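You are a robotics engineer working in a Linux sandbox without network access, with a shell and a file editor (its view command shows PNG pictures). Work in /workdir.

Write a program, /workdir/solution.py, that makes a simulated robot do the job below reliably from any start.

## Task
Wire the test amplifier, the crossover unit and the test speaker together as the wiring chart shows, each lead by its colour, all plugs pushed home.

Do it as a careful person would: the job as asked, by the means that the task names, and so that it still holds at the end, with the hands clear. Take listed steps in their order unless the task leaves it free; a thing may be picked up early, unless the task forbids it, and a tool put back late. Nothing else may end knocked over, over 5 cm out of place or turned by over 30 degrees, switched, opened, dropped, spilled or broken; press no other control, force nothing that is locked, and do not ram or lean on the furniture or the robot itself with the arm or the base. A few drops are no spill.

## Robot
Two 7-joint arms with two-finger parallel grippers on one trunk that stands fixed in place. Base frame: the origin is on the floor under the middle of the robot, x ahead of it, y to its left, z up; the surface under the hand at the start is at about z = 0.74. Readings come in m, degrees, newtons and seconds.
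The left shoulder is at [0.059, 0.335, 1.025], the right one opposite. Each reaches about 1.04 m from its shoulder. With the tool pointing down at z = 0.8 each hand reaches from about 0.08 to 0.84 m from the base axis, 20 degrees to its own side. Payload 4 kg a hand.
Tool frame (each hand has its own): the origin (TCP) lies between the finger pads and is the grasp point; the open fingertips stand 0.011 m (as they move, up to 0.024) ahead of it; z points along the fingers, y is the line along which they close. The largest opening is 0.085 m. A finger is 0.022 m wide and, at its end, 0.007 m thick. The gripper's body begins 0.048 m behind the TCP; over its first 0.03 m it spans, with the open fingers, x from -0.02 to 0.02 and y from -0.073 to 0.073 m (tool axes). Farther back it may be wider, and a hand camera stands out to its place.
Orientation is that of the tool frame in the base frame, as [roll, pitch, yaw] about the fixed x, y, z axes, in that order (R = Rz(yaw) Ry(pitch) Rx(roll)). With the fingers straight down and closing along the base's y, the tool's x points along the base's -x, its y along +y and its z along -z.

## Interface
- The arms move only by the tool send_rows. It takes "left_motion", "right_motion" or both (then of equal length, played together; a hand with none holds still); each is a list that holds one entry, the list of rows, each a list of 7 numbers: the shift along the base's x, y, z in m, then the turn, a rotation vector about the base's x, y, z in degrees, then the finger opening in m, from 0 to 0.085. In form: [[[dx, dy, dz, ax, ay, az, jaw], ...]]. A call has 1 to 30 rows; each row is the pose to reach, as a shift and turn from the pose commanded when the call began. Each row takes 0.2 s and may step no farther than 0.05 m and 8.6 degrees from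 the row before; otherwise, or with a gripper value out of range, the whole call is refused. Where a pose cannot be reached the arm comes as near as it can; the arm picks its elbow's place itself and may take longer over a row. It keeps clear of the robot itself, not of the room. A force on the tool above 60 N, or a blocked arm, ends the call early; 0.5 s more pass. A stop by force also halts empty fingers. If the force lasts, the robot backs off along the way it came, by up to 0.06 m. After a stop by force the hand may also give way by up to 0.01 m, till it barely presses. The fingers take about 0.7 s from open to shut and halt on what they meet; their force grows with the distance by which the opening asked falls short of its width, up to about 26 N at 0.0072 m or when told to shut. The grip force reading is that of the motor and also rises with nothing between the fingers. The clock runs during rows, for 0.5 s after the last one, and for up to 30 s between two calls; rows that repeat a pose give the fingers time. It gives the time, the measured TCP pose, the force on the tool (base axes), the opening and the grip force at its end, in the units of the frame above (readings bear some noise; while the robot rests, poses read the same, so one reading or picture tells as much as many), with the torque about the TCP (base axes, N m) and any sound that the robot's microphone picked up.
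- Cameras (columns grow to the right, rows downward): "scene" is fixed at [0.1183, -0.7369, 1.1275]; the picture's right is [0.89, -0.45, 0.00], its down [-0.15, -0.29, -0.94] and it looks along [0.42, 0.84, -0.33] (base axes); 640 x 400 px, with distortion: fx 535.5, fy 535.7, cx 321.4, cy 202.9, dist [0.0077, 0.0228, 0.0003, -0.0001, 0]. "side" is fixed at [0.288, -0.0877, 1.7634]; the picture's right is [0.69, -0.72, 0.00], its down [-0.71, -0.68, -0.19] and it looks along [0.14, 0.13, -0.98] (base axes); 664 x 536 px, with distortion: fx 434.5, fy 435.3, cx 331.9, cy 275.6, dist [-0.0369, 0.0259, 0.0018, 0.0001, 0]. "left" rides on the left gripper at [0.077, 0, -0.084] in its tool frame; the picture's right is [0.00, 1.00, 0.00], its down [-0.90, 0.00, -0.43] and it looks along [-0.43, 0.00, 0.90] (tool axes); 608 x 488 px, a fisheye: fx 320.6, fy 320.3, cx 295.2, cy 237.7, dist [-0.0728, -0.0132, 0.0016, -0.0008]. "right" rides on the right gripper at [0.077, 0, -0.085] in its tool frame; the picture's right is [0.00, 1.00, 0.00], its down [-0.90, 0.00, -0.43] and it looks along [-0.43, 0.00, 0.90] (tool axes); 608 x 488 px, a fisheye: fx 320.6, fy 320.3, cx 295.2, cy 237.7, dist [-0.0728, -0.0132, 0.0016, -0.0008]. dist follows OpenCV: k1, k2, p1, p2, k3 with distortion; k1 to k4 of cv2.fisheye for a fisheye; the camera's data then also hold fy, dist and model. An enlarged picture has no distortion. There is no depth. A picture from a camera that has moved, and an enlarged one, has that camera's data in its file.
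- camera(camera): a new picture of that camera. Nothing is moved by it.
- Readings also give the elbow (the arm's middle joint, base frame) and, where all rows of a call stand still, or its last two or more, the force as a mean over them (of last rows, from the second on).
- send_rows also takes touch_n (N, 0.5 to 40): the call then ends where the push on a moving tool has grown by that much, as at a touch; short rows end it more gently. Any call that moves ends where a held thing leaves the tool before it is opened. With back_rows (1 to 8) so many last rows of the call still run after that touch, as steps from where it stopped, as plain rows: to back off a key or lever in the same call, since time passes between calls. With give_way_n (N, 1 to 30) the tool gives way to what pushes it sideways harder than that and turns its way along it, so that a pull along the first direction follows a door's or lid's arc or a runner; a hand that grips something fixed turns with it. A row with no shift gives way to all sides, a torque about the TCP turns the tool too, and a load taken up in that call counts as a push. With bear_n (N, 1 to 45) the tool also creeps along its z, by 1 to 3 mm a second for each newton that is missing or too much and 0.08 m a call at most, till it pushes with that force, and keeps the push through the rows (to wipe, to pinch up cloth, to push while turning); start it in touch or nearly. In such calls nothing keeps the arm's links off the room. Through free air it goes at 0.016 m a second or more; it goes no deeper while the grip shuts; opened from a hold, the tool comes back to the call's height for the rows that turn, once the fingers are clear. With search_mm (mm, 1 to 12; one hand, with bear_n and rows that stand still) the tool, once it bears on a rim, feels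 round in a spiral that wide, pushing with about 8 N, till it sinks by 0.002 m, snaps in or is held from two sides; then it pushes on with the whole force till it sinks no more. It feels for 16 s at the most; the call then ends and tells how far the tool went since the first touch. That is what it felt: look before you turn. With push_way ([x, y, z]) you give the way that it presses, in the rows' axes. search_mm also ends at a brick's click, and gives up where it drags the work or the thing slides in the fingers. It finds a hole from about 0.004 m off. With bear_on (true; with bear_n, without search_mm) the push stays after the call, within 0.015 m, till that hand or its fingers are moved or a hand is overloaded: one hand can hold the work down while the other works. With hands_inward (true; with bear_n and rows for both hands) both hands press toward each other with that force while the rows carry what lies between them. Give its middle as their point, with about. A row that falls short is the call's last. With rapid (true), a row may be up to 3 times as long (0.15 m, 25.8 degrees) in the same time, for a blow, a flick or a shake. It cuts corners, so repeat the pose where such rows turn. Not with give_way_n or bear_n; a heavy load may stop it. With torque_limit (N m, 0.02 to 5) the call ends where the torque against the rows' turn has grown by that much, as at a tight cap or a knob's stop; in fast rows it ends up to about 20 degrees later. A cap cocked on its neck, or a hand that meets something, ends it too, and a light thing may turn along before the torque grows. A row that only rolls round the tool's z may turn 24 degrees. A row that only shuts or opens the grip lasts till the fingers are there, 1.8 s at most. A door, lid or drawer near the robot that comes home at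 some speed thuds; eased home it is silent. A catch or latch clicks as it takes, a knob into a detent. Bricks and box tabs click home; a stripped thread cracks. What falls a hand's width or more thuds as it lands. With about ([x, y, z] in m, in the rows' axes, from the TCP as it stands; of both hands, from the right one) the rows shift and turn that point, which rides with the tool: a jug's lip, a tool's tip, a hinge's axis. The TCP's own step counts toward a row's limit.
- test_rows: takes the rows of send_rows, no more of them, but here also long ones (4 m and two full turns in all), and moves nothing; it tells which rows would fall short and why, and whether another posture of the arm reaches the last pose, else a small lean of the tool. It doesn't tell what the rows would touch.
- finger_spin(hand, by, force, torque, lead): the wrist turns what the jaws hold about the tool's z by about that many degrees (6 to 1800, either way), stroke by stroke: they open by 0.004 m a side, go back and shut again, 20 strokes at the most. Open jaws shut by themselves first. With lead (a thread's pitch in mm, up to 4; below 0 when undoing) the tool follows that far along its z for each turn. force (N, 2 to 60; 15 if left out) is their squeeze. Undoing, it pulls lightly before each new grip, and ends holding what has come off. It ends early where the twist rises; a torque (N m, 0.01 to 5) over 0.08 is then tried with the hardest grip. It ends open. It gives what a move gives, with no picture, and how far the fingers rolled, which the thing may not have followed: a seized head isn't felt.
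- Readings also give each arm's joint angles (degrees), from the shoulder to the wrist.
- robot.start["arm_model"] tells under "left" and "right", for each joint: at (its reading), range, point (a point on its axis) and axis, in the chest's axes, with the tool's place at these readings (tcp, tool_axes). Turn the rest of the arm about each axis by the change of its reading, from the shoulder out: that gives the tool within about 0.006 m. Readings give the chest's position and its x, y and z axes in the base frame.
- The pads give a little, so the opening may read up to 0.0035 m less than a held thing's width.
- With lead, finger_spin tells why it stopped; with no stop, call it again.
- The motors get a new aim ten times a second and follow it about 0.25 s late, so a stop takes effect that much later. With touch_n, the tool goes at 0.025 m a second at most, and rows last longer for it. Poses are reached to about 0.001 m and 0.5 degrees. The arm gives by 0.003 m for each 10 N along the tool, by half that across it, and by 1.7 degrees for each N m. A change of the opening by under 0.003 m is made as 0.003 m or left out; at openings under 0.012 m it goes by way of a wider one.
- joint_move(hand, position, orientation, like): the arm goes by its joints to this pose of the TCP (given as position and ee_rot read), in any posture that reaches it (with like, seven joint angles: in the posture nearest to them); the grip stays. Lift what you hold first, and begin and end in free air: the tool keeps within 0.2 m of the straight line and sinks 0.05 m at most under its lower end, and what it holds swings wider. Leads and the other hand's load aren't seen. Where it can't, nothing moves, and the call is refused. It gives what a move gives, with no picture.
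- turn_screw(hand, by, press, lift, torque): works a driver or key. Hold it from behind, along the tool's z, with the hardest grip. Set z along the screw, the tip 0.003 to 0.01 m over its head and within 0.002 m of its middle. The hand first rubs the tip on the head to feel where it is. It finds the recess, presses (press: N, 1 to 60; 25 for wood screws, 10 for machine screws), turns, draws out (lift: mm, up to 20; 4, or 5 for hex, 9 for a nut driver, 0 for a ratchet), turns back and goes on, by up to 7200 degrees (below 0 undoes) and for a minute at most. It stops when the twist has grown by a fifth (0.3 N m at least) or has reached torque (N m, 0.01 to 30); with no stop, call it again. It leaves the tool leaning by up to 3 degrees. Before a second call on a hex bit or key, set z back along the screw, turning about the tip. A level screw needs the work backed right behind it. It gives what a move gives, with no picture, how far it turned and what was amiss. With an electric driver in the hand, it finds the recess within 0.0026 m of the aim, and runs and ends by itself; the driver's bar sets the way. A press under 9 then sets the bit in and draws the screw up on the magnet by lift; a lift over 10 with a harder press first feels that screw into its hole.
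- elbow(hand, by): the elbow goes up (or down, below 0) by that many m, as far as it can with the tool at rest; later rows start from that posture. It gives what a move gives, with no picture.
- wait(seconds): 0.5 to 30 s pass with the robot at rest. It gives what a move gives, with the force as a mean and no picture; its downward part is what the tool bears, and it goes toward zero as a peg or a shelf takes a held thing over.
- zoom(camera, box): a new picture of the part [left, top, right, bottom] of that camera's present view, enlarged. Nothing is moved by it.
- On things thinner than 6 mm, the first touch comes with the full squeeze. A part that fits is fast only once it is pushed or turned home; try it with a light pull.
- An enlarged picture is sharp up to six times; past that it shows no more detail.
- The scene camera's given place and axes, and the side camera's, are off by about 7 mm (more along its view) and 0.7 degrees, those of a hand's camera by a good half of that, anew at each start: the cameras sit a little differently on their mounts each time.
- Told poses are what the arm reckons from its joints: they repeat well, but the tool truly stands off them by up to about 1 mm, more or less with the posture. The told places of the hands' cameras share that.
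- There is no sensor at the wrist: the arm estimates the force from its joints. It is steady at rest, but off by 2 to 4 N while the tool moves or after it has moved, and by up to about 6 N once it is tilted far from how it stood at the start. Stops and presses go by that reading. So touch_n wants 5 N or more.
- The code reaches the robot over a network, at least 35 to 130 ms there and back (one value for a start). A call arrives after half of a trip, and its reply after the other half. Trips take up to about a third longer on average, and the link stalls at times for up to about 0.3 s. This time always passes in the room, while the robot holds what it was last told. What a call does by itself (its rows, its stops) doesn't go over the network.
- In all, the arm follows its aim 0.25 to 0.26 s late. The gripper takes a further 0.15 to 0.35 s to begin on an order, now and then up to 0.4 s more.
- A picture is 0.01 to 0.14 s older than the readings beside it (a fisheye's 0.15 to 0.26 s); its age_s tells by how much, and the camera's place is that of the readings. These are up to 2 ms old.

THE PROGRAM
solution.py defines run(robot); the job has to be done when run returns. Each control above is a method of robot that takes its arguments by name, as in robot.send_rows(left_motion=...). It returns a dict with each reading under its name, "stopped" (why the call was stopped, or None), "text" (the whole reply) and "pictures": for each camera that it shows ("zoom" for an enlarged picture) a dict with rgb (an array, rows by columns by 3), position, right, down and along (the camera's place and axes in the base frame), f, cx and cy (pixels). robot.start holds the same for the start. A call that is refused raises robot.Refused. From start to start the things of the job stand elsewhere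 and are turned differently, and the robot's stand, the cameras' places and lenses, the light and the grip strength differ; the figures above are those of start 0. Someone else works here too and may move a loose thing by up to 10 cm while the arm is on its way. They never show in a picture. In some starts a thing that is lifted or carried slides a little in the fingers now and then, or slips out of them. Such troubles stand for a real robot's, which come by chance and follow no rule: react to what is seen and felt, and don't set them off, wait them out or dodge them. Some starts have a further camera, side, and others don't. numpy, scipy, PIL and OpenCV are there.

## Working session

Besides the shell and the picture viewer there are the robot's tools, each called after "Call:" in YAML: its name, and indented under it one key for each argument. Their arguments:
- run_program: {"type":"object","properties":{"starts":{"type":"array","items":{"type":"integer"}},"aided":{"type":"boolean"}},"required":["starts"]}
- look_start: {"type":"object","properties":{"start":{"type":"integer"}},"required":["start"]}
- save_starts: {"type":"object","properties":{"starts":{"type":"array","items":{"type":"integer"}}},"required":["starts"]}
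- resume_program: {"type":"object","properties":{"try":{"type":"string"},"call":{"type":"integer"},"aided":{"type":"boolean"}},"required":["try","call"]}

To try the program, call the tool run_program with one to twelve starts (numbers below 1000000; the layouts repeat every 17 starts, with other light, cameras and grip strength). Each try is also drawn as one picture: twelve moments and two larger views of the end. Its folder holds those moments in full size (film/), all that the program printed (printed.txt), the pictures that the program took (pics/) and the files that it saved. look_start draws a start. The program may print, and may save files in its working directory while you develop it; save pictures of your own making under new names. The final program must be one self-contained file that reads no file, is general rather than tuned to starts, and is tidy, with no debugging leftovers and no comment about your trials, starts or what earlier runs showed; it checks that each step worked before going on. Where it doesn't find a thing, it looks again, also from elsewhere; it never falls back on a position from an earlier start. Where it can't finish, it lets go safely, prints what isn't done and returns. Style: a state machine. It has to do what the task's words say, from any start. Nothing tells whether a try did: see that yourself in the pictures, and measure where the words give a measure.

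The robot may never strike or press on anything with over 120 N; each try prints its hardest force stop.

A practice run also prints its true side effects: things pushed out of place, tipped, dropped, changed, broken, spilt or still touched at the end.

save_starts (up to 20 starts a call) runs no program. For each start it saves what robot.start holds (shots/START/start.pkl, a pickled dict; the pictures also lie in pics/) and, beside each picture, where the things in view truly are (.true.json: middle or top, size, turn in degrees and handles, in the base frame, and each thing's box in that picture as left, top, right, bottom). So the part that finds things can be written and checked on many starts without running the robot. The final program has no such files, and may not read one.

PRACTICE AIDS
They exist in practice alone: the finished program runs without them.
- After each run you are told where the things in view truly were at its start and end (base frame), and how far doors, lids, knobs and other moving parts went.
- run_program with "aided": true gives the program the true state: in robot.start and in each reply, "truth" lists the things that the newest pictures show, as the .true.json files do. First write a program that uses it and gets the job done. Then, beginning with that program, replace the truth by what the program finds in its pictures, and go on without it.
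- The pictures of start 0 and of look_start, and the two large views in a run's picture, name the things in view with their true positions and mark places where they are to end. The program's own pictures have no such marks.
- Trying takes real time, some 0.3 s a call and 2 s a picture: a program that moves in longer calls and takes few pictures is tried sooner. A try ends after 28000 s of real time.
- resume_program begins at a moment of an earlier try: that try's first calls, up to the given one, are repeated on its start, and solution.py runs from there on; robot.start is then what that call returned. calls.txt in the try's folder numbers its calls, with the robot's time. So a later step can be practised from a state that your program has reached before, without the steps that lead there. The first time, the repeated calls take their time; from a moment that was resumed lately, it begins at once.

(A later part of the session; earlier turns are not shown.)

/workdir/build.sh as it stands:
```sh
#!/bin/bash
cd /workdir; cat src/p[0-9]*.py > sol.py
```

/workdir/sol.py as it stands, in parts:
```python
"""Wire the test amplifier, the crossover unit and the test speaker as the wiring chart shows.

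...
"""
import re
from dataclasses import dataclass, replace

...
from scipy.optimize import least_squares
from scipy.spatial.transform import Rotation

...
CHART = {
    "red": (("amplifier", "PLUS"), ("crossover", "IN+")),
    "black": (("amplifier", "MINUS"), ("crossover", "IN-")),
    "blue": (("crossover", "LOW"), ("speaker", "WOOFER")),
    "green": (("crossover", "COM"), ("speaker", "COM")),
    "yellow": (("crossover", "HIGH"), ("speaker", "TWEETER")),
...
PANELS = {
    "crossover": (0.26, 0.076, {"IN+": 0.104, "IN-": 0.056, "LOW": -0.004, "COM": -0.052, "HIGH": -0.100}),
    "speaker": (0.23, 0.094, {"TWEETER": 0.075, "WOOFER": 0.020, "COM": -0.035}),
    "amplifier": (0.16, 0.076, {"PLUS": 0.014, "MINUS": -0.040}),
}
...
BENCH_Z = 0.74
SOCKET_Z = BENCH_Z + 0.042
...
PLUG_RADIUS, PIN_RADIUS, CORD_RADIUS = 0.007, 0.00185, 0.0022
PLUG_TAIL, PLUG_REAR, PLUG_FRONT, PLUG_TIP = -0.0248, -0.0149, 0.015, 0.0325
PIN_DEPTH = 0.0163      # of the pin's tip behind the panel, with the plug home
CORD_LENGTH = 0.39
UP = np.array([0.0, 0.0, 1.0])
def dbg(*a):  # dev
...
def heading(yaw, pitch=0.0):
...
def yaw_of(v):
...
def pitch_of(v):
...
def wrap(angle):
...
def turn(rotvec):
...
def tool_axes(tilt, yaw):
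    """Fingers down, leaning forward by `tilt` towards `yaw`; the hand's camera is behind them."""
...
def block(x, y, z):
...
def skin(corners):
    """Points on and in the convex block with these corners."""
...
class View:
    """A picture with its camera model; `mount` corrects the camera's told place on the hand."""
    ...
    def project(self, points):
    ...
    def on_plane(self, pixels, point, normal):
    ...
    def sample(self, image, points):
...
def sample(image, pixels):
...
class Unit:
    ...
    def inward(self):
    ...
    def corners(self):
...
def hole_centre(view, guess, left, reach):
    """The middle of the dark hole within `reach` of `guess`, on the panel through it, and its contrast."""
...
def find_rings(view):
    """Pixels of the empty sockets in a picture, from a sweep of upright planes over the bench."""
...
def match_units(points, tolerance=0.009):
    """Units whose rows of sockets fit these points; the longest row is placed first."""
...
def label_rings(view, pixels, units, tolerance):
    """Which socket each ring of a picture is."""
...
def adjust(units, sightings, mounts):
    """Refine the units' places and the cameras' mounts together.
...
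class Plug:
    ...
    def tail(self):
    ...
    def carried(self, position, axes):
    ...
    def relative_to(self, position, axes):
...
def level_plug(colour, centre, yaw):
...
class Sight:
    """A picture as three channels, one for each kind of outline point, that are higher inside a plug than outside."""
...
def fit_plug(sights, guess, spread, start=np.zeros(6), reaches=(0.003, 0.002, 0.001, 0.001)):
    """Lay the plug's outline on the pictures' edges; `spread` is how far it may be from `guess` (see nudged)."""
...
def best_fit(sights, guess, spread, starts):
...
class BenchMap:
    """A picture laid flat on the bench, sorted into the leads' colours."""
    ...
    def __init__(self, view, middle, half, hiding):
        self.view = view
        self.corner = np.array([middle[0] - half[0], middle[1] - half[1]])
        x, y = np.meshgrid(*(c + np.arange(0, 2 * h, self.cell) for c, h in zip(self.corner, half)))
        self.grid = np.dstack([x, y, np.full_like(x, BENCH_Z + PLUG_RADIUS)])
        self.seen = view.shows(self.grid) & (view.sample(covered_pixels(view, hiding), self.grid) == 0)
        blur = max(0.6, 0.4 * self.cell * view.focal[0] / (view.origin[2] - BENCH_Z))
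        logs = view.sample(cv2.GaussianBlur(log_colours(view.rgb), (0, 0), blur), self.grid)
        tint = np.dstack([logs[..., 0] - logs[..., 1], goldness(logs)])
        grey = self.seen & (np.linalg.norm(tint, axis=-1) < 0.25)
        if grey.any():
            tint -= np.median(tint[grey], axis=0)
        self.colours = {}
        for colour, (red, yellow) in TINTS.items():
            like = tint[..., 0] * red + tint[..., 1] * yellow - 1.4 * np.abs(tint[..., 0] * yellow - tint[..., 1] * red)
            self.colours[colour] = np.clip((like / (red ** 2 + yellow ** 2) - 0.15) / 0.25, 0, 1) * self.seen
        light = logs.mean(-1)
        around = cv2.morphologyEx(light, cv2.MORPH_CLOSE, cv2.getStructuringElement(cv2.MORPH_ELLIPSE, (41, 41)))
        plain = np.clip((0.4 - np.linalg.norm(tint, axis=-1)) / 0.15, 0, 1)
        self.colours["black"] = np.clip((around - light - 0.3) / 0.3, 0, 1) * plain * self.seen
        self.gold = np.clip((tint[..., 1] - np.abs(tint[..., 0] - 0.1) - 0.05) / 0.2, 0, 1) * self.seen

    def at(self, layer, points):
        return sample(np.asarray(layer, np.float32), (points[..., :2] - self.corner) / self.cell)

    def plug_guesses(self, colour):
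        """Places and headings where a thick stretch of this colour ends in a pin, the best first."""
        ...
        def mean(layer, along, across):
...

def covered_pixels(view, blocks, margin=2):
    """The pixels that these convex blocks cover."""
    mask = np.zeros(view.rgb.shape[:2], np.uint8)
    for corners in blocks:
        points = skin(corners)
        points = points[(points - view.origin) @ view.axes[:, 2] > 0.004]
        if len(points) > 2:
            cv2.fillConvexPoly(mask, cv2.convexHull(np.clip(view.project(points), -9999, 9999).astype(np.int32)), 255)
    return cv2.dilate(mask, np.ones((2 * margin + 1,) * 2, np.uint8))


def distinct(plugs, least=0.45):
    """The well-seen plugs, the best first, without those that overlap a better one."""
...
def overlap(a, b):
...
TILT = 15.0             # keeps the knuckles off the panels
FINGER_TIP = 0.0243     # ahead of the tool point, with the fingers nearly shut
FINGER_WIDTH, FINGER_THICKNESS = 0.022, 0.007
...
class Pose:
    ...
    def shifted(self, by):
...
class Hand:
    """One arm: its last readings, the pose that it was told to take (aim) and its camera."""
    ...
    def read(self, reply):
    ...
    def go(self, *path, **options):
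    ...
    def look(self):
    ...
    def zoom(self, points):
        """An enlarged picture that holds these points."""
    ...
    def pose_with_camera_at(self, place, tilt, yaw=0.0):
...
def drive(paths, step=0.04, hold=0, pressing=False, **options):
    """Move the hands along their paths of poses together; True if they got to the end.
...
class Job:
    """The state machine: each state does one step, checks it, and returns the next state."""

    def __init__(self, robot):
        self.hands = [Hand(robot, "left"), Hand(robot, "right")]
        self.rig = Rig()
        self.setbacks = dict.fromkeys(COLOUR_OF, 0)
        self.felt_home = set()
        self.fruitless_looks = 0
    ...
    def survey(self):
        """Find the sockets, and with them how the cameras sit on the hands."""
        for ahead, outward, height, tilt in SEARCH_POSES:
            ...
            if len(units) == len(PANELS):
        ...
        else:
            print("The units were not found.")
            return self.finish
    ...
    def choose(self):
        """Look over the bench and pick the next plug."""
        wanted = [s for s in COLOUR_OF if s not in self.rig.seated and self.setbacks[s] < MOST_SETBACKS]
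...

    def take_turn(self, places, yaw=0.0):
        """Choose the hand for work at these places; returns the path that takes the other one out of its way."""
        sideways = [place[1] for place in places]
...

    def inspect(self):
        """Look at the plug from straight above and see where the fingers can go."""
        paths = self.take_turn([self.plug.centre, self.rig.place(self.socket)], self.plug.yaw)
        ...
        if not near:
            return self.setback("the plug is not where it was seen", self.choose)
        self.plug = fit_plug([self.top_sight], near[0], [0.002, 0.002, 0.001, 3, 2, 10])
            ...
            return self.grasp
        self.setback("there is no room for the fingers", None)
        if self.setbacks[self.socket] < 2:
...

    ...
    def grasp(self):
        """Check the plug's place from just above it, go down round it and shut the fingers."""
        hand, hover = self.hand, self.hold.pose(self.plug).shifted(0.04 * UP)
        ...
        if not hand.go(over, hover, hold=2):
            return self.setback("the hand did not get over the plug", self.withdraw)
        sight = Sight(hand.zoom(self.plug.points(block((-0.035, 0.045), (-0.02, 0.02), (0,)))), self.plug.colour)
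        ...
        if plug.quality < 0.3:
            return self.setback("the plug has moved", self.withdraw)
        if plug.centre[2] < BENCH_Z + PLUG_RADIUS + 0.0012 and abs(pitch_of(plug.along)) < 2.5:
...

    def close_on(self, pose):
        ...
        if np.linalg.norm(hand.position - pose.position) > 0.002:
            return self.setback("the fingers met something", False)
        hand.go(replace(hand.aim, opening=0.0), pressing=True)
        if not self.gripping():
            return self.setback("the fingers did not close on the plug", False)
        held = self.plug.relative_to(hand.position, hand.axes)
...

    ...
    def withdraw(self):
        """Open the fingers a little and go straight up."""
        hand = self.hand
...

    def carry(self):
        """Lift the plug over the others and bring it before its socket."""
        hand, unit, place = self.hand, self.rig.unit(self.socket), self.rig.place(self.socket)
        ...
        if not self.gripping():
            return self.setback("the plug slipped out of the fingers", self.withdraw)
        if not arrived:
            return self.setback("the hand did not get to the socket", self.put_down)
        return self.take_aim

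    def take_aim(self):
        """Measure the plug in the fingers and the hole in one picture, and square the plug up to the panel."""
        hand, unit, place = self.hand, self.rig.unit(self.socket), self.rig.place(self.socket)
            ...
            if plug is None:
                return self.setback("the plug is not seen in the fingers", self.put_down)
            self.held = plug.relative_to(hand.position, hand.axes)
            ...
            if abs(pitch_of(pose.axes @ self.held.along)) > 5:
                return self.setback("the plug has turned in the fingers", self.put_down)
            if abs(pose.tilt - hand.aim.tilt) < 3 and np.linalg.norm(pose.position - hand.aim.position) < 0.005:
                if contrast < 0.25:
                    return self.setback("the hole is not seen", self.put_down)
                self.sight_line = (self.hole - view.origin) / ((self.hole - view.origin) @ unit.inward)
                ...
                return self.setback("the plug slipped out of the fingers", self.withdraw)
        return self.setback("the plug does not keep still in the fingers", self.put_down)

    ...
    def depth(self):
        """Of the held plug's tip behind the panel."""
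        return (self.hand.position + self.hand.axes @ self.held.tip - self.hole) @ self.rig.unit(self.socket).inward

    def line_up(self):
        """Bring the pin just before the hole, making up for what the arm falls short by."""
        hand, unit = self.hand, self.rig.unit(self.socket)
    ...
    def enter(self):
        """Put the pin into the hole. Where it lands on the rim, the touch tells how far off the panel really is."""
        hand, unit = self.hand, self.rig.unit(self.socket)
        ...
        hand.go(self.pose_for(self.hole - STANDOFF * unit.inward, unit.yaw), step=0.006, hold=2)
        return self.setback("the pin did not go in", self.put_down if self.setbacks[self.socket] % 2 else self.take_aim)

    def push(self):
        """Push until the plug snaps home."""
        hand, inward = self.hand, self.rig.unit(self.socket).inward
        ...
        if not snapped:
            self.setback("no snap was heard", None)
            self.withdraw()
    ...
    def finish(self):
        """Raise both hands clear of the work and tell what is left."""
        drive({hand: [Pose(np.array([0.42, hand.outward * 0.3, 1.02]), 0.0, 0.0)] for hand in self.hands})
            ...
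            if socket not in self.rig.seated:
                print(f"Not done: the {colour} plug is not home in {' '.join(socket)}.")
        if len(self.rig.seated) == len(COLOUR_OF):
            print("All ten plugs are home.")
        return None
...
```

View /workdir/view/a.png

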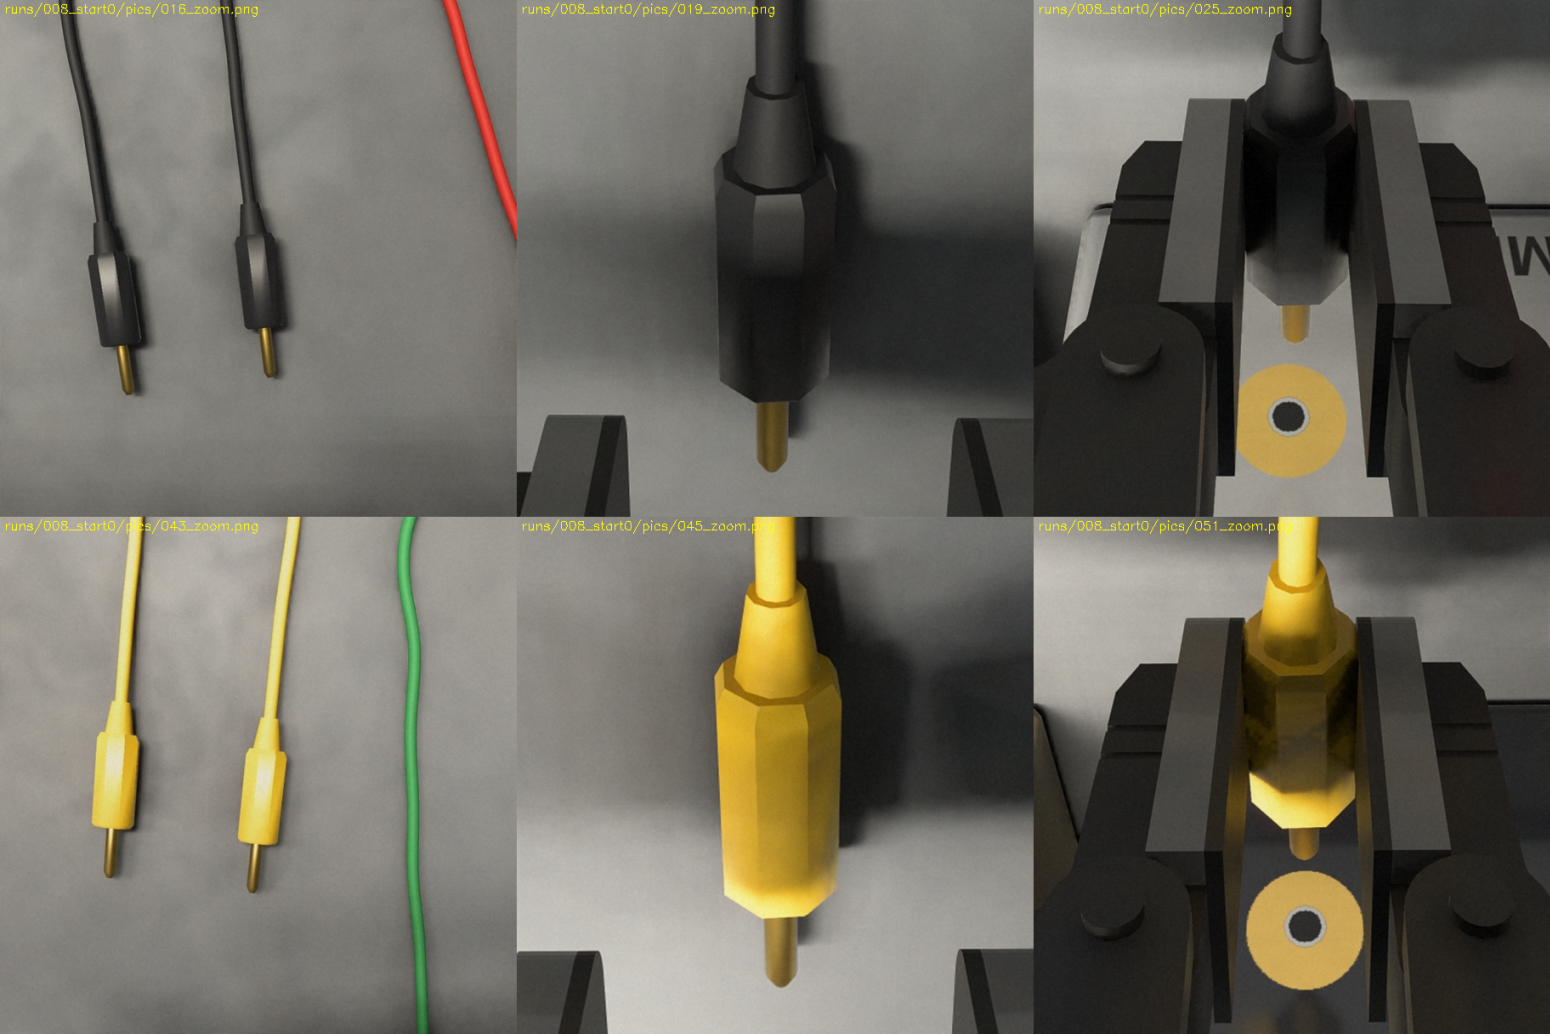

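```bash
cd /workdir; python3 - <<'E'
s=open('src/p1_base.py').read()
s=s.replace("PIN_DEPTH = 0.0163 ","PIN_DEPTH = 0.0174 ").replace("import re\n","import itertools\nimport re\n")
open('src/p1_base.py','w').write(s)
s=open('src/p3_plug.py').read()
s=s.replace('''

def covered_pixels(''','''
    def follow_cord(self, plug, steps=36, stride=0.005):
        """The smoothest line of the plug's colour that leads away from its tail."""
        layer = self.colours[plug.colour].astype(np.float32)
        reward = 1.6 * cv2.GaussianBlur(layer, (0, 0), 1.2) - cv2.GaussianBlur(layer, (0, 0), 4.5) - 0.25
        covered = ~self.seen | (np.max([v for c, v in self.colours.items() if c != plug.colour], axis=0) > 0.5)
        reward[covered & (reward < 0)] = 0
        bends = np.array([-20.0, -11.0, -4.0, 0.0, 4.0, 11.0, 20.0])
        paths, yaws, scores = plug.tail[None, None, :2], np.array([plug.yaw + 180]), np.zeros(1)
        for _ in range(steps):
            yaws = yaws[:, None] + bends
            ends = paths[:, -1:] + stride * np.dstack([np.cos(np.radians(yaws)), np.sin(np.radians(yaws))])
            scores = (scores[:, None] + self.at(reward, ends) - (bends / 25) ** 2).ravel()
            yaws, ends, order = yaws.ravel(), ends.reshape(-1, 2), np.argsort(-scores)
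            cells = np.round(np.column_stack([ends / self.cell, yaws / 6]))[order]
            keep = order[np.sort(np.unique(cells, axis=0, return_index=True)[1])[:200]]
            paths = np.concatenate([paths[keep // len(bends)], ends[keep, None]], axis=1)
            yaws, scores = yaws[keep], scores[keep]
        return np.column_stack([paths[0], np.full(steps + 1, BENCH_Z + PLUG_RADIUS)])


def covered_pixels(''')
s=s.replace('''(points[..., :2] - self.corner) / self.cell)
''','''(points[..., :2] - self.corner) / self.cell)
''')
s=s.replace('''        blur = max(0.6''','''        self.seen[[0, -1]] = self.seen[:, [0, -1]] = False
        blur = max(0.6''')
open('src/p3_plug.py','w').write(s)
s=open('src/p1_base.py').read()
s=s.replace("from scipy.spatial.transform","from scipy.spatial import cKDTree\nfrom scipy.spatial.transform")
open('src/p1_base.py','w').write(s)
E
cat > src/p5_plan.py <<'E'


# ---------------------------------------------------------------------------------------------------
# Planning
# ---------------------------------------------------------------------------------------------------

COLOUR_OF = {socket: colour for colour, sockets in CHART.items() for socket in sockets}
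GRIP_DEPTH = 0.0205     # of the plug's axis ahead of the tool point

# Where along a plug to grip it, and how wide to open the fingers for that; each with its cost.
GRIP_OFFSETS = {-0.002: 0.0, -0.006: 0.4, 0.001: 0.6, -0.009: 1.0}
OPENINGS = {0.030: 0.0, 0.024: 0.3, 0.020: 1.0}


class Rig:
    """The three units and the plugs that are seated in them."""

    def __init__(self):
        self.units, self.seated = {}, set()

    def unit(self, socket):
        return self.units[socket[0]]

    def place(self, socket):
        return self.unit(socket).socket(socket[1])

    def plug_at_home(self, socket):
        box = self.unit(socket)
        plug = level_plug(COLOUR_OF[socket], self.place(socket) + (PIN_DEPTH - PLUG_TIP) * box.inward, box.yaw)
        return replace(plug, pin_shows=False)

    def open_sockets(self, colour):
        """From left to right."""
        return sorted((s for s in CHART[colour] if s not in self.seated), key=lambda s: -self.place(s)[1])

    def seated_plugs(self, colour=None):
        return [self.plug_at_home(socket) for socket in self.seated if colour in (None, COLOUR_OF[socket])]

    def middle(self):
        return np.mean([box.middle for box in self.units.values()], axis=0)

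    def front(self):
        return min(box.corners()[:, 0].min() for box in self.units.values())

    def blocks(self):
        return [box.corners() for box in self.units.values()] + [b for plug in self.seated_plugs() for b in plug.blocks()]

    def clearance(self, points):
        gaps = [box.distance(points).min() for box in self.units.values()]
        axes = [plug.centre + s * plug.along for plug in self.seated_plugs() for s in np.linspace(-0.03, 0.012, 8)]
        if axes:
            gaps.append(cKDTree(axes).query(points, distance_upper_bound=0.05)[0].min() - PLUG_RADIUS)
        return min(gaps)

    def hand_clearance(self, pose):
        """The least room round the hand as it comes down to this pose."""
        points = np.vstack([skin(corners) for corners in pose.blocks()])
        return min(self.clearance(points + height * UP) for height in (0.0, 0.015, 0.03))


def cord_between(a, b):
    """Roughly where a lead runs with its plugs placed like this."""
    t = np.linspace(0, 1, 60)[:, None]
    for handle in np.arange(0.02, 0.3, 0.01):
        curve = ((1 - t) ** 3 * a.tail + 3 * t * (1 - t) ** 2 * (a.tail - handle * a.along)
                 + 3 * t ** 2 * (1 - t) * (b.tail - handle * b.along) + t ** 3 * b.tail)
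        if np.linalg.norm(np.diff(curve, axis=0), axis=1).sum() > CORD_LENGTH:
            break
    return np.vstack([a.centre, curve, b.centre])


def rank_moves(rig, loose):
    """(cost, plug, socket, the lead's other plug if that is loose) for every loose plug.

    A lead that is begun is finished first. The others come in the order that lays the fewest cords over loose
    plugs. Of a lead's two plugs, the one whose way leads away from the other goes first: the cords are stiff,
    and in a narrow loop one plug would shove the other against the panels.
    """
    moves, firsts = [], {}
    for colour, plugs in loose.items():
        sockets, plugs = rig.open_sockets(colour), sorted(plugs, key=lambda p: -p.centre[1])
        if len(plugs) == 2:
            away = [side * (rig.place(socket)[1] - plug.centre[1] - 0.2 * twin.along[1])
                    for side, socket, plug, twin in zip((1, -1), sockets, plugs, plugs[::-1])]
            firsts[colour] = plugs[int(np.argmax(away))]
            moves += [(min(3 * (max(away) - a), 0.6), plug, socket, twin)
                      for a, plug, socket, twin in zip(away, plugs, sockets, plugs[::-1])]
        elif plugs:
            socket = min(sockets, key=lambda s: abs(rig.place(s)[1] - plugs[0].centre[1]))
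            moves.append((-0.2 if len(sockets) == 1 else 0.7, plugs[0], socket, None))
    covers = {}
    for colour in firsts:
        cord = cord_between(*(rig.plug_at_home(socket) for socket in CHART[colour]))
        for other in firsts:
            gaps = [np.linalg.norm((cord - plug.centre)[:, :2], axis=1).min() for plug in loose[other]]
            covers[colour, other] = sum((0.1 if plug is firsts[other] else 0.06) * np.exp(-(gap / 0.03) ** 2)
                                        for plug, gap in zip(loose[other], gaps))
    orders = {order: sum(covers[pair] for pair in itertools.combinations(order, 2))
              for order in itertools.permutations(firsts)}
    dbg("  order", min(orders, key=orders.get), round(min(orders.values()), 3))  # dev
    return [(cost + (min(c for order, c in orders.items() if order[0] == plug.colour) if twin else 0.0), plug, socket, twin)
            for cost, plug, socket, twin in moves]


@dataclass(frozen=True)
class Hold:
    """A way of gripping a plug to push it home."""
    offset: float           # along the plug
    opening: float
    aside: float = 0.0

    def pose(self, plug):
        tilt = TILT + pitch_of(plug.along)
        lowest = FINGER_TIP * np.cos(np.radians(tilt)) + FINGER_WIDTH / 2 * abs(np.sin(np.radians(tilt)))
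        position = plug.points([self.offset, self.aside, 0]) - GRIP_DEPTH * tool_axes(tilt, plug.yaw)[:, 2]
        position[2] = max(position[2], BENCH_Z + lowest + 0.0004)
        return Pose(position, tilt, plug.yaw, self.opening)


@dataclass(frozen=True, eq=False)
class Tow:
    """Where to grip a lead, and where to draw it so that its plug comes to lie in the open."""
    start: Pose
    back: np.ndarray        # the way along the cord, away from the plug
    end: Pose


class Surroundings:
    """What lies on the bench round a plug and its cord."""

    def __init__(self, bench, plug, rig):
        self.bench, self.plug, self.rig = bench, plug, rig
        self.cord = bench.follow_cord(plug)
        cells = bench.grid[..., :2]
        along, across = np.moveaxis((cells - plug.centre[:2]) @ turn([0, 0, plug.yaw])[:2, :2], -1, 0)
        own = np.abs(across) < np.interp(along, [PLUG_TAIL - 0.001, PLUG_TAIL, PLUG_REAR - 0.003, PLUG_FRONT + 0.002,
                                                 PLUG_FRONT + 0.003, PLUG_TIP + 0.002, PLUG_TIP + 0.003],
                                         [0, 0.0055, 0.009, 0.009, 0.0045, 0.0045, 0])
        own |= cKDTree(self.cord[:, :2]).query(cells, distance_upper_bound=0.01)[0] < 0.0052
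        taken = (bench.gold > 0.6) & ~own
        for colour, layer in bench.colours.items():
            mistakable = colour in (plug.colour, "black", "yellow")
            taken |= (layer > (0.9 if colour == "black" else 0.5)) & ~(own & mistakable)
        self.things = cells[taken]

    def area(self, centre, yaw, rear, front, half_width):
        """Square millimetres of other things in a rectangle."""
        along, across = ((self.things - centre[:2]) @ turn([0, 0, yaw])[:2, :2]).T
        return int(np.sum((along > rear) & (along < front) & (np.abs(across) < half_width)))

    def crowding(self, centre, yaw, opening):
        """Infinite where the fingers would come down on something."""
        if self.area(centre, yaw, -0.009, 0.010, opening / 2 + 0.005) > 6:
            return np.inf
        return (self.area(centre, yaw, -0.014, 0.015, opening / 2 + 0.0105) / 20
                + self.area(centre, yaw, -0.025, 0.015, opening / 2 + 0.017) / 200)

    def pin_covered(self):
        return self.area(self.plug.centre, self.plug.yaw, PLUG_FRONT - 0.003, PLUG_TIP + 0.003, 0.009) > 15

    def best_hold(self):
        plug = self.plug
        holds = [(cost + extra + 200 * abs(aside) + self.crowding(plug.points([offset, aside, 0]), plug.yaw, opening),
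                  Hold(offset, opening, aside))
                 for offset, cost in GRIP_OFFSETS.items() for opening, extra in OPENINGS.items()
                 for aside in (0.0, opening / 2 - 0.009, 0.009 - opening / 2)]
        for cost, hold in sorted(holds, key=lambda h: h[0]):
            if cost < np.inf and abs(plug.yaw) < 115 and self.rig.hand_clearance(hold.pose(plug)) > 0.002:
                dbg("  hold", hold, round(cost, 2))  # dev
                return hold
        return None

    def best_tow(self, avoid):
        """Grip the lead as near to the plug as there is room, but not at the places to `avoid`."""
        plug, bench, cord = self.plug, self.bench, self.cord
        on_cord = bench.at(bench.colours[plug.colour], cord[None])[0] > 0.4
        places = [(plug.centre + s * plug.along, plug.along, s) for s in (-0.002, -0.012, -0.022)]
        places += [(bench.view.on_plane(bench.view.project(cord[k]), (BENCH_Z + CORD_RADIUS) * UP, UP),
                    unit(cord[k - 2] - cord[k + 2]), PLUG_TAIL - 0.005 * k)
                   for k in range(2, len(cord) - 2) if on_cord[k - 2:k + 3].all()]
        grips = []
        for place, ahead, s in places:
            for opening, askew in itertools.product(OPENINGS, (0,) if s > PLUG_TAIL else (0, -25, 25)):
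                yaw = wrap(2 * (yaw_of(ahead) + askew)) / 2
                cost = OPENINGS[opening] - 25 * s + abs(askew) / 20 + self.crowding(place, yaw, opening)
                if cost < np.inf and all(np.linalg.norm((place - p)[:2]) > 0.015 for p in avoid):
                    grips.append((cost, Pose(np.append(place[:2], BENCH_Z + FINGER_TIP + 0.0006), 0.0, yaw, opening), ahead, s))
        for cost, start, ahead, s in sorted(grips, key=lambda g: g[0]):
            if self.rig.hand_clearance(start) > 0.002:
                end = self.tow_end(start, ahead, CORD_LENGTH - PLUG_TAIL + s)
                if end:
                    dbg("  tow", round(cost, 2), round(s, 3), start, end)  # dev
                    return Tow(start, -ahead * [1, 1, 0], end)
        return None

    def tow_end(self, start, ahead, slack):
        """The pose that leaves the plug in the open, within the `slack` of cord to the lead's other end."""
        plug, ends = self.plug, []
        for distance, way, swing in itertools.product((0.04, 0.06, 0.08, 0.1), range(-105, 106, 15), (0, -20, 20, -45, 45)):
            shift = distance * heading(yaw_of(ahead) + 180 + way)
            centre = start.position + shift + turn([0, 0, swing]) @ (plug.centre - start.position)
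            yaw, before = wrap(plug.yaw + swing), self.rig.front() - centre[0]
            taut = any(np.linalg.norm(start.position + shift - twin.tail) > slack - 0.06
                       for twin in self.rig.seated_plugs(plug.colour))
            if not taut and abs(start.yaw + swing) < 100:
                cost = (self.area(centre, yaw, -0.025, 0.035, 0.022) + 0.2 * self.area(centre, yaw, -0.035, 0.045, 0.035)
                        + 600 * distance + 0.3 * abs(swing) + 2 * max(0.0, abs(yaw) - 40)
                        + 8000 * max(0.0, 0.09 - before) + 3000 * max(0.0, before - 0.22))
                ends.append((cost, Pose(start.position + shift, 0.0, start.yaw + swing, 0.0)))
        return next((end for _, end in sorted(ends, key=lambda e: e[0])[:25] if self.rig.hand_clearance(end) > 0.004), None)
E
cat > src/p6_job.py <<'E'


# ---------------------------------------------------------------------------------------------------
# The job
# ---------------------------------------------------------------------------------------------------

CARRY_Z = SOCKET_Z + 0.03       # of a plug's axis: over the seated plugs
CLEAR_Z = 0.89                  # of the tool point: over the units
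STANDOFF = 0.022                # from pin to panel, where one picture shows both the pin and the hole
OPEN_SPAN = 0.14                # between a lead's plugs, so that one can go forward without the other
LOOK_TILT = -15.0               # the camera then looks nearly straight down, past the fingers
MOST_SETBACKS = 8               # for one socket

# Where the hands look for the units: ahead, outward, height, tilt.
SEARCH_POSES = [(0.46, 0.20, 0.93, 25), (0.42, 0.28, 0.97, 20), (0.52, 0.15, 0.95, 22), (0.38, 0.18, 0.95, 25)]
# Where the cameras look for plugs: before the panels, outward from their middle.
OVERVIEWS = [(0.11, 0.17), (0.20, 0.15), (0.08, 0.28), (0.22, 0.30)]


class Job:
    """The state machine: each state does one step, checks it, and returns the next state."""

    def __init__(self, robot):
        self.hands = [Hand(robot, "left"), Hand(robot, "right")]
        self.rig = Rig()
        self.setbacks = dict.fromkeys(COLOUR_OF, 0)
        self.doubtful_looks = 0
        self.phantoms, self.bad_grips = [], []
        self.hand = self.socket = self.plug = self.twin = None
        self.top_sight = self.around = self.hold = self.tow = None
        self.held = self.hole = self.sight_line = None

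    def run(self):
        state = self.survey
        while state:
            dbg("STATE", state.__name__, self.socket)  # dev
            state = state()

    def setback(self, what, state):
        self.setbacks[self.socket] += 1
        print(f"{COLOUR_OF[self.socket].capitalize()} lead, {' '.join(self.socket)}: {what}.")
        dbg("  SETBACK", what)  # dev
        return state

    def wanted(self):
        return [s for s in COLOUR_OF if s not in self.rig.seated and self.setbacks[s] < MOST_SETBACKS]

    # -- finding things ---------------------------------------------------------------------------

    def survey(self):
        """Find the sockets, and with them how the cameras sit on the hands."""
        for ahead, outward, height, tilt in SEARCH_POSES:
            looks = self.look_for_rings({hand: Pose(np.array([ahead, hand.outward * outward, height]), tilt, 0.0)
                                         for hand in self.hands})
            units = match_units(np.vstack([view.on_plane(rings, SOCKET_Z * UP, UP) for _, view, rings in looks]))
            if len(units) == len(PANELS):
                break
        else:
            print("The units were not found.")
            return self.finish
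        self.rig.units = units
        middle, box = self.rig.middle(), units["crossover"]
        for distance, tilt, yaw in ((0.22, 25, 30), (0.26, 6, 0)):
            poses = {}
            for hand in self.hands:
                way = box.yaw - hand.outward * yaw
                place = middle + hand.outward * 0.17 * box.left - distance * heading(way, tilt - 70)
                poses[hand] = hand.pose_with_camera_at(place, tilt, way)
            looks += self.look_for_rings(poses)
        mounts = {hand.side: hand.mount for hand in self.hands}
        for tolerance in (0.022, 0.008):
            sightings = [(hand.side, view.picture, label_rings(View(view.picture, mounts[hand.side]), rings, units, tolerance))
                         for hand, view, rings in looks]
            units, mounts, miss = adjust(units, sightings, mounts)
        dbg("  adjust", round(miss, 2), [len(s[2]) for s in sightings], [(m * [1e3, 1e3, 1e3, 1, 1, 1]).round(1) for m in mounts.values()], [(u.middle.round(4), round(float(u.yaw), 1)) for u in units.values()])  # dev
        self.rig.units = units
        for hand in self.hands:
            hand.mount = mounts[hand.side]
        return self.choose

    def look_for_rings(self, poses):
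        drive({hand: [pose] for hand, pose in poses.items()}, hold=2)
        views = {hand: hand.look() for hand in poses}
        return [(hand, view, find_rings(view)) for hand, view in views.items()]

    def hiding(self):
        return self.rig.blocks() + [corners for hand in self.hands for corners in hand.aim.blocks()[:-1]]

    def choose(self):
        """Look over the bench and pick the next plug."""
        wanted = self.wanted()
        if not wanted:
            return self.verify
        before, outward = OVERVIEWS[self.doubtful_looks % len(OVERVIEWS)]
        places = {hand: self.rig.middle() + [-before, hand.outward * outward, 0.27] for hand in self.hands}
        drive({hand: [hand.pose_with_camera_at(place, LOOK_TILT)] for hand, place in places.items()}, hold=2)
        maps = [BenchMap(hand.look(), place, (0.22, 0.33), self.hiding()) for hand, place in places.items()]
        loose = {}
        for colour in CHART:
            if self.rig.open_sockets(colour):
                plugs = [replace(plug, quality=plug.quality - 0.15 * sum(overlap(plug, p) for p in self.phantoms))
                         for bench in maps for plug in bench.plugs(colour)]
                loose[colour] = distinct(plugs)[:len(self.rig.open_sockets(colour))]
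        moves = [(cost + 0.15 * self.setbacks[socket] + 3 * max(0.0, 0.8 - plug.quality), plug, socket, twin)
                 for cost, plug, socket, twin in rank_moves(self.rig, loose) if socket in wanted]
        for cost, plug, socket, _ in moves: dbg("  move", round(cost, 3), plug.colour, plug.centre.round(3), round(plug.yaw), round(plug.quality, 2), socket)  # dev
        if moves:
            _, self.plug, self.socket, self.twin = min(moves, key=lambda move: move[0])
            if self.plug.quality > 0.75 - 0.1 * self.doubtful_looks:
                return self.inspect
        self.doubtful_looks += 1
        if self.doubtful_looks % len(OVERVIEWS):
            return self.choose
        for self.socket in wanted:
            self.setbacks[self.socket] += 2
            self.setback("the plug is not found", None)
        return self.verify

    def take_turn(self, places, yaw=0.0):
        """Choose the hand for work at these places; returns the path that takes the other one out of its way."""
        sideways = [place[1] for place in places]
        lean = np.mean(sideways) + 0.004 * (yaw - np.clip(yaw, -35, 35))
        if abs(lean) < 0.1 and self.setbacks[self.socket] % 4 == 3:
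            lean = -lean
        self.hand, idle = self.hands if lean > 0 else self.hands[::-1]
        outward = max(0.3, 0.35 + max(idle.outward * y for y in sideways))
        return {idle: [Pose(np.array([0.42, idle.outward * outward, 1.0]), 0.0, 0.0)]}

    def inspect(self):
        """Look at the plug from straight above and see where the fingers can go."""
        plug = self.plug
        paths = self.take_turn([plug.centre, self.rig.place(self.socket)], plug.yaw)
        hand, middle = self.hand, plug.centre - 0.045 * plug.along
        drive({hand: [hand.pose_with_camera_at(plug.centre - 0.01 * plug.along + 0.25 * UP, LOOK_TILT)], **paths}, hold=2)
        view = hand.zoom(middle + block((-0.11, 0.11), (-0.11, 0.11), (0,)))
        bench = BenchMap(view, middle, (0.14, 0.14), self.hiding())
        self.top_sight = Sight(view, plug.colour)
        guesses = [plug] + [p for p in bench.plug_guesses(plug.colour) if np.linalg.norm(p.centre - plug.centre) < 0.02]
        seen = max((fit_plug([self.top_sight], guess, [0.003, 0.003, 0.001, 6, 1, 1]) for guess in guesses),
                   key=lambda p: p.quality)
        dbg("  top", seen.centre.round(4), round(seen.yaw, 1), round(pitch_of(seen.along), 1), round(seen.quality, 2))  # dev
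        well_seen = seen.quality > 0.6
        self.plug = seen if well_seen else plug
        self.around = Surroundings(bench, self.plug, self.rig)
        dev_map(self.around)  # dev
        self.hold = self.around.best_hold() if well_seen else None
        if self.hold and all(np.linalg.norm((seen.centre - p)[:2]) > 0.004 for p in self.bad_grips):
            return self.grasp
        hidden = self.rig.clearance(plug.centre[None] + (SOCKET_Z - BENCH_Z - PLUG_RADIUS) * UP) < 0.025
        if not well_seen and not hidden and seen.quality < 0.4:
            self.phantoms.append(plug)
            return self.setback("the plug is not where it was seen", self.choose)
        self.tow = self.around.best_tow(self.bad_grips)
        return self.setback("there is no room for the fingers", self.draw_out if self.tow else self.choose)

    # -- handling a plug --------------------------------------------------------------------------

    def go_over(self, pose):
        hover = pose.shifted(0.04 * UP)
        return self.hand.go(hover.shifted(max(0.0, CLEAR_Z - hover.position[2]) * UP), hover, hold=2)

    def go_down(self, pose):
        """True unless the fingers meet something on the way."""
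        self.hand.go(pose.shifted(0.02 * UP))
        self.hand.go(pose, step=0.005, touch_n=8)
        return np.linalg.norm(self.hand.position - pose.position) < 0.002

    def draw_out(self):
        """Take the lead where there is room and draw its plug into the open."""
        hand, tow = self.hand, self.tow
        self.bad_grips.append(tow.start.position)
        if not self.go_over(tow.start) or not self.go_down(tow.start):
            return self.withdraw
        hand.go(replace(hand.aim, opening=0.0), pressing=True)
        if 0.0012 < hand.width < 0.0165:
            self.bad_grips.pop()
            lift = 0.006 * UP
            hand.go(hand.aim.shifted(lift + 0.02 * tow.back), tow.end.shifted(lift), step=0.005, touch_n=9)
            hand.go(hand.aim.shifted((tow.end.position[2] + 0.001 - hand.aim.position[2]) * UP), step=0.005)
        return self.withdraw

    def grasp(self):
        """Check the plug's place from just above it, go down round it and shut the fingers."""
        hand = self.hand
        if not self.go_over(self.hold.pose(self.plug)):
            self.bad_grips.append(self.plug.centre)
            return self.setback("the hand did not get over the plug", self.withdraw)
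        sight = Sight(hand.zoom(self.plug.points(block((-0.035, 0.045), (-0.02, 0.02), (0,)))), self.plug.colour)
        plug = best_fit([self.top_sight, sight], level_plug(self.plug.colour, self.plug.centre, self.plug.yaw),
                        [0.002, 0.002, 0.003, 3, 5, 15], [np.zeros(6), [0, 0, 0.004, 0, 0, 20]])
        dbg("  hover", plug.centre.round(4), round(plug.yaw, 1), round(pitch_of(plug.along), 1), round(plug.roll), round(plug.quality, 2))  # dev
        if plug.quality < 0.3:
            return self.setback("the plug has moved", self.withdraw)
        if plug.centre[2] < BENCH_Z + PLUG_RADIUS + 0.0012 and abs(pitch_of(plug.along)) < 2.5:
            plug = replace(level_plug(plug.colour, [*plug.centre[:2], BENCH_Z + PLUG_RADIUS], plug.yaw), roll=plug.roll)
        self.plug = plug
        if self.close_on_plug():
            return self.carry
        self.bad_grips.append(plug.centre)
        return self.withdraw

    def close_on_plug(self):
        """Go down and grip; self.held is then the plug in the tool's frame."""
        hand = self.hand
        if not self.go_down(self.hold.pose(self.plug)):
            return self.setback("the fingers met something", False)
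        hand.go(replace(hand.aim, opening=0.0), pressing=True)
        if not self.gripping():
            return self.setback("the fingers did not close on the plug", False)
        held = self.plug.relative_to(hand.position, hand.axes)
        along, left = unit(held.along * [1, 0, 1]), np.array([0.0, 1.0, 0.0])
        self.held = replace(held, centre=held.centre * [1, 0, 1], axes=np.array([along, left, np.cross(along, left)]).T)
        return True

    def gripping(self):
        return 0.0105 < self.hand.width < 0.0165

    def pose_for(self, tip, yaw):
        """The hand's pose that puts the held plug's tip there, level and pointing that way."""
        aim = self.hand.aim
        along = aim.axes @ self.held.along
        tilt, yaw = float(np.clip(aim.tilt - pitch_of(along), 9, 30)), aim.yaw + wrap(yaw - yaw_of(along))
        return Pose(tip - tool_axes(tilt, yaw) @ self.held.tip, tilt, yaw, 0.0)

    def held_tip(self):
        return self.hand.position + self.hand.axes @ self.held.tip

    def put_down(self):
        """Lay the held plug down again about where it lay before."""
        hand = self.hand
        tip = np.array([min(self.plug.tip[0], self.rig.front() - 0.06), self.plug.tip[1], BENCH_Z + PLUG_RADIUS])
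        pose = self.pose_for(tip, np.clip(self.plug.yaw, -40, 40))
        raised = hand.aim.shifted(max(0.0, CARRY_Z - self.held_tip()[2]) * UP - 0.02 * heading(hand.aim.yaw))
        hand.go(raised, pose.shifted((CARRY_Z - tip[2]) * UP), pose.shifted(0.02 * UP), step=0.02)
        hand.go(pose, step=0.005, touch_n=6)
        return self.withdraw

    def let_go(self):
        """Open the fingers a little and go straight up."""
        hand = self.hand
        if hand.aim.opening == 0:
            hand.go(replace(hand.aim, opening=0.024), pressing=True)
        clear = hand.aim.shifted(0.03 * UP - 0.03 * np.tan(np.radians(hand.aim.tilt) / 2) * heading(hand.aim.yaw))
        hand.go(clear, clear.shifted(max(0.0, CLEAR_Z - clear.position[2]) * UP), step=0.025)
        self.held = None

    def withdraw(self):
        self.let_go()
        return self.choose

    def carry(self):
        """Lift the plug over the others and bring it before its socket."""
        hand, box, place = self.hand, self.rig.unit(self.socket), self.rig.place(self.socket)
        start = hand.aim.shifted(0.002 * UP)
        slid_out = start.shifted(-0.035 * heading(self.plug.yaw))
        if self.around.pin_covered() and self.rig.hand_clearance(slid_out) > 0.002:
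            start = slid_out
        tip = start.position + start.axes @ self.held.tip
        back = np.array([min(0.0, self.rig.front() - 0.04 - tip[0]), 0.0, 0.0])
        path = [start, start.shifted(back + 0.01 * UP), start.shifted(back + (CARRY_Z - tip[2]) * UP)]
        gate = place - 0.045 * box.inward + (CARRY_Z - SOCKET_Z) * UP
        if self.twin:
            side = np.sign(self.plug.centre[1] - self.twin.centre[1])
            wide = side * max(side * gate[1], side * self.twin.centre[1] + OPEN_SPAN)
            path += [self.pose_for(np.array([x, wide, CARRY_Z]), box.yaw)
                     for x in (tip[0] + back[0], min(gate[0], self.rig.front() - 0.04))]
        path += [self.pose_for(gate, box.yaw), self.pose_for(place - STANDOFF * box.inward, box.yaw)]
        arrived = hand.go(*path, step=0.02, hold=2)
        if not self.gripping():
            return self.setback("the plug slipped out of the fingers", self.withdraw)
        if not arrived:
            return self.setback("the hand did not get to the socket", self.put_down)
        return self.take_aim

    def take_aim(self):
        """Measure the plug in the fingers and the hole in one picture, and square the plug up to the panel."""
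        hand, box, place = self.hand, self.rig.unit(self.socket), self.rig.place(self.socket)
        for _ in range(4):
            expected = self.held.carried(hand.position, hand.axes)
            view = hand.zoom(np.vstack([expected.tail - 0.01 * UP, place + 0.014 * UP]))
            plug = self.measure_held(Sight(view, expected.colour), expected)
            if plug is None:
                return self.setback("the plug is not seen in the fingers", self.put_down)
            self.held = plug.relative_to(hand.position, hand.axes)
            hole, contrast = hole_centre(view, place, box.left, 0.005)
            dbg("  hole", ((hole - place) * 1e3).round(2), round(contrast, 2))  # dev
            pose = self.pose_for(place - STANDOFF * box.inward, box.yaw)
            if abs(pitch_of(pose.axes @ self.held.along)) > 5:
                return self.setback("the plug has turned in the fingers", self.put_down)
            if abs(pose.tilt - hand.aim.tilt) < 3 and np.linalg.norm(pose.position - hand.aim.position) < 0.005:
                if contrast < 0.25:
                    return self.setback("the hole is not seen", self.put_down)
                self.sight_line = (hole - view.origin) / ((hole - view.origin) @ box.inward)
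                self.hole = hole + 0.5 * (place[2] - hole[2]) / self.sight_line[2] * self.sight_line
                return self.enter
            hand.go(pose, step=0.01, hold=2)
            if not self.gripping():
                return self.setback("the plug slipped out of the fingers", self.withdraw)
        return self.setback("the plug does not keep still in the fingers", self.put_down)

    def measure_held(self, sight, expected):
        plug = fit_plug([sight], expected, [0.0015, 0.001, 0.0006, 2, 1, 10])
        dbg("  held", (expected.axes.T @ (plug.centre - expected.centre) * 1e3).round(2), round(plug.yaw - expected.yaw, 1), round(pitch_of(plug.along), 1), round(plug.roll), round(plug.quality, 2))  # dev
        if plug.quality < 0.7:
            slid = best_fit([sight], expected, [0.006, 0.001, 0.002, 2, 12, 10],
                            [[along, 0, 0, 0, pitch, 0] for along in np.arange(-0.009, 0.01, 0.003) for pitch in (0, -12, 12, -25, 25)])
            dbg("  slid", (expected.axes.T @ (slid.centre - expected.centre) * 1e3).round(2), round(slid.yaw - expected.yaw, 1), round(pitch_of(slid.along), 1), round(slid.roll), round(slid.quality, 2))  # dev
            if slid.quality > plug.quality + 0.08:
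                plug = slid
        return plug if plug.quality > 0.35 else None

    def depth(self):
        """Of the held plug's tip behind the panel."""
        return (self.held_tip() - self.hole) @ self.rig.unit(self.socket).inward

    def line_up(self):
        """Bring the pin just before the hole, making up for what the arm falls short by."""
        hand, box = self.hand, self.rig.unit(self.socket)
        tip = self.hole - 0.003 * box.inward
        hand.go(self.pose_for(tip, box.yaw), step=0.006, hold=1)
        for _ in range(2):
            miss = tip - self.held_tip()
            miss -= (miss @ box.inward) * box.inward
            dbg("  miss", (miss * 1e3).round(2))  # dev
            if np.linalg.norm(miss) < 0.0006:
                break
            hand.go(hand.aim.shifted(0.5 * miss), hold=1)

    def enter(self):
        """Put the pin into the hole. Where it lands on the rim, the touch tells how far off the panel really is."""
        hand, box = self.hand, self.rig.unit(self.socket)
        for attempt in range(4):
            self.line_up()
            if attempt < 2:
                hand.go(hand.aim.shifted(0.012 * box.inward), step=0.002, hold=1, pressing=True)
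            else:
                hand.go(hand.aim, hold=4, pressing=True, bear_n=10, search_mm=3 * (attempt - 1), push_way=box.inward.tolist())
                hand.go(self.pose_for(self.held_tip() + 0.004 * box.inward, box.yaw), step=0.002, hold=1, pressing=True)
            dbg("  depth", round(self.depth() * 1e3, 2))  # dev
            if not self.gripping():
                return self.setback("the plug slipped out of the fingers", self.release)
            if self.depth() > 0.004:
                return self.push
            self.hole = self.hole + self.sight_line * np.clip(self.depth(), -0.004, 0.003)
        hand.go(self.pose_for(self.hole - STANDOFF * box.inward, box.yaw), step=0.006, hold=2)
        return self.setback("the pin did not go in", self.put_down if self.setbacks[self.socket] % 2 else self.take_aim)

    def push(self):
        """Push until the plug snaps home."""
        hand, box = self.hand, self.rig.unit(self.socket)
        snapped = "snap" in hand.sounds
        for beyond in (0.008, 0.013, 0.018):
            if snapped or hand.force @ box.inward < -32:
                break
            advance = PIN_DEPTH + beyond - self.depth() - (hand.aim.position - hand.position) @ box.inward
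            relief = 0.0001 * (hand.force - (hand.force @ box.inward) * box.inward)
            hand.go(hand.aim.shifted(advance * box.inward + relief), step=0.003, hold=1, pressing=True)
            snapped = "snap" in hand.sounds
            dbg("  depth", round(self.depth() * 1e3, 2))  # dev
        hand.go(replace(hand.aim, position=hand.position - 0.0003 * box.inward), step=0.006, pressing=True)
        dbg("  final", snapped, round(self.depth() * 1e3, 2), ((self.held_tip() - self.hole) * 1e3).round(2), ((self.held_tip() - self.rig.place(self.socket)) * 1e3).round(2))  # dev
        if not snapped:
            return self.setback("no snap was heard", self.release)
        farther = np.clip((self.held_tip() - self.rig.place(self.socket)) @ box.inward - PIN_DEPTH, -0.002, 0.002)
        for other in self.rig.units.values():
            other.middle = other.middle + (0.5 if other is box else 0.25) * farther * other.inward
        self.rig.seated.add(self.socket)
        self.doubtful_looks, self.phantoms, self.bad_grips = 0, [], []
        return self.withdraw

    def release(self):
        """Let go of a plug that may or may not be in its socket, and go and see."""
        self.rig.seated.add(self.socket)
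        self.let_go()
        return self.verify

    # -- checking ---------------------------------------------------------------------------------

    def verify(self):
        """Look at every seated plug: it has to be there, and right up against the panel."""
        for name, box in self.rig.units.items():
            sockets = [s for s in COLOUR_OF if s[0] == name and s in self.rig.seated]
            if not sockets:
                continue
            self.socket, homes = sockets[0], [self.rig.plug_at_home(socket) for socket in sockets]
            middle = np.mean([home.centre for home in homes], axis=0)
            paths = self.take_turn([middle])
            drive({self.hand: [self.hand.pose_with_camera_at(middle + [-0.08, 0, 0.22], LOOK_TILT)], **paths}, hold=2)
            view = self.hand.zoom(np.vstack([home.points(block((-0.05, 0.03), (-0.02, 0.02), (0,))) for home in homes]))
            for self.socket, home in zip(sockets, homes):
                self.plug = best_fit([Sight(view, home.colour)], home, [0.006, 0.001, 0.001, 2, 2, 1],
                                     [[-out, 0, 0, 0, 0, 0] for out in (0.0, 0.004, 0.008, 0.012)])
                out = (home.centre - self.plug.centre) @ box.inward
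                contrast = hole_centre(view, self.rig.place(self.socket), box.left, 0.002)[1]
                dbg("  verify", self.socket, round(out * 1e3, 1), round(self.plug.quality, 2), round(contrast, 2))  # dev
                if self.plug.quality < 0.4 and contrast > 0.3:
                    self.rig.seated.remove(self.socket)
                    self.setback("the socket is empty", None)
                elif self.plug.quality >= 0.4 and out > 0.0025:
                    if self.setbacks[self.socket] < MOST_SETBACKS:
                        return self.setback("the plug stands out", self.reseat)
                    self.rig.seated.remove(self.socket)
        return self.choose if self.wanted() else self.finish

    def reseat(self):
        """Grip a plug that is only part way in, to push it home."""
        self.hold, self.hole = Hold(-0.005, 0.026), self.rig.place(self.socket)
        pose = self.hold.pose(self.plug)
        drive(self.take_turn([pose.position]))
        return self.push if self.go_over(pose) and self.close_on_plug() else self.release

    def finish(self):
        """Raise both hands clear of the work and tell what is left."""
        drive({hand: [Pose(np.array([0.42, hand.outward * 0.3, 1.02]), 0.0, 0.0)] for hand in self.hands})
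        for socket, colour in COLOUR_OF.items():
            if socket not in self.rig.seated:
                print(f"Not done: the {colour} plug is not home in {' '.join(socket)}.")
        if len(self.rig.seated) == len(COLOUR_OF):
            print("All ten plugs are home.")
        return None


def run(robot):
    Job(robot).run()
def dev_map(a, n=[0]):  # dev
    b = a.bench; im = b.view.sample(b.view.rgb, b.grid)[..., ::-1].copy(); im[~b.seen] //= 2  # dev
    k = np.round((a.things - b.corner) / b.cell).astype(int); im2 = im.copy(); im2[k[:, 1], k[:, 0]] = (255, 0, 255)  # dev
    for p in np.round((np.vstack([a.cord, a.plug.tip, a.plug.centre])[:, :2] - b.corner) / b.cell).astype(int): cv2.circle(im2, (int(p[0]), int(p[1])), 1, (255, 255, 255), -1)  # dev
    n[0] += 1; cv2.imwrite("map%02d.png" % n[0], np.hstack([np.rot90(im[::-1]), np.rot90(im2[::-1])])); dbg("  map", n[0])  # dev
E
./build.sh; python3 -c "import sol"; cp sol.py solution.py
```

```text
(no output)
```

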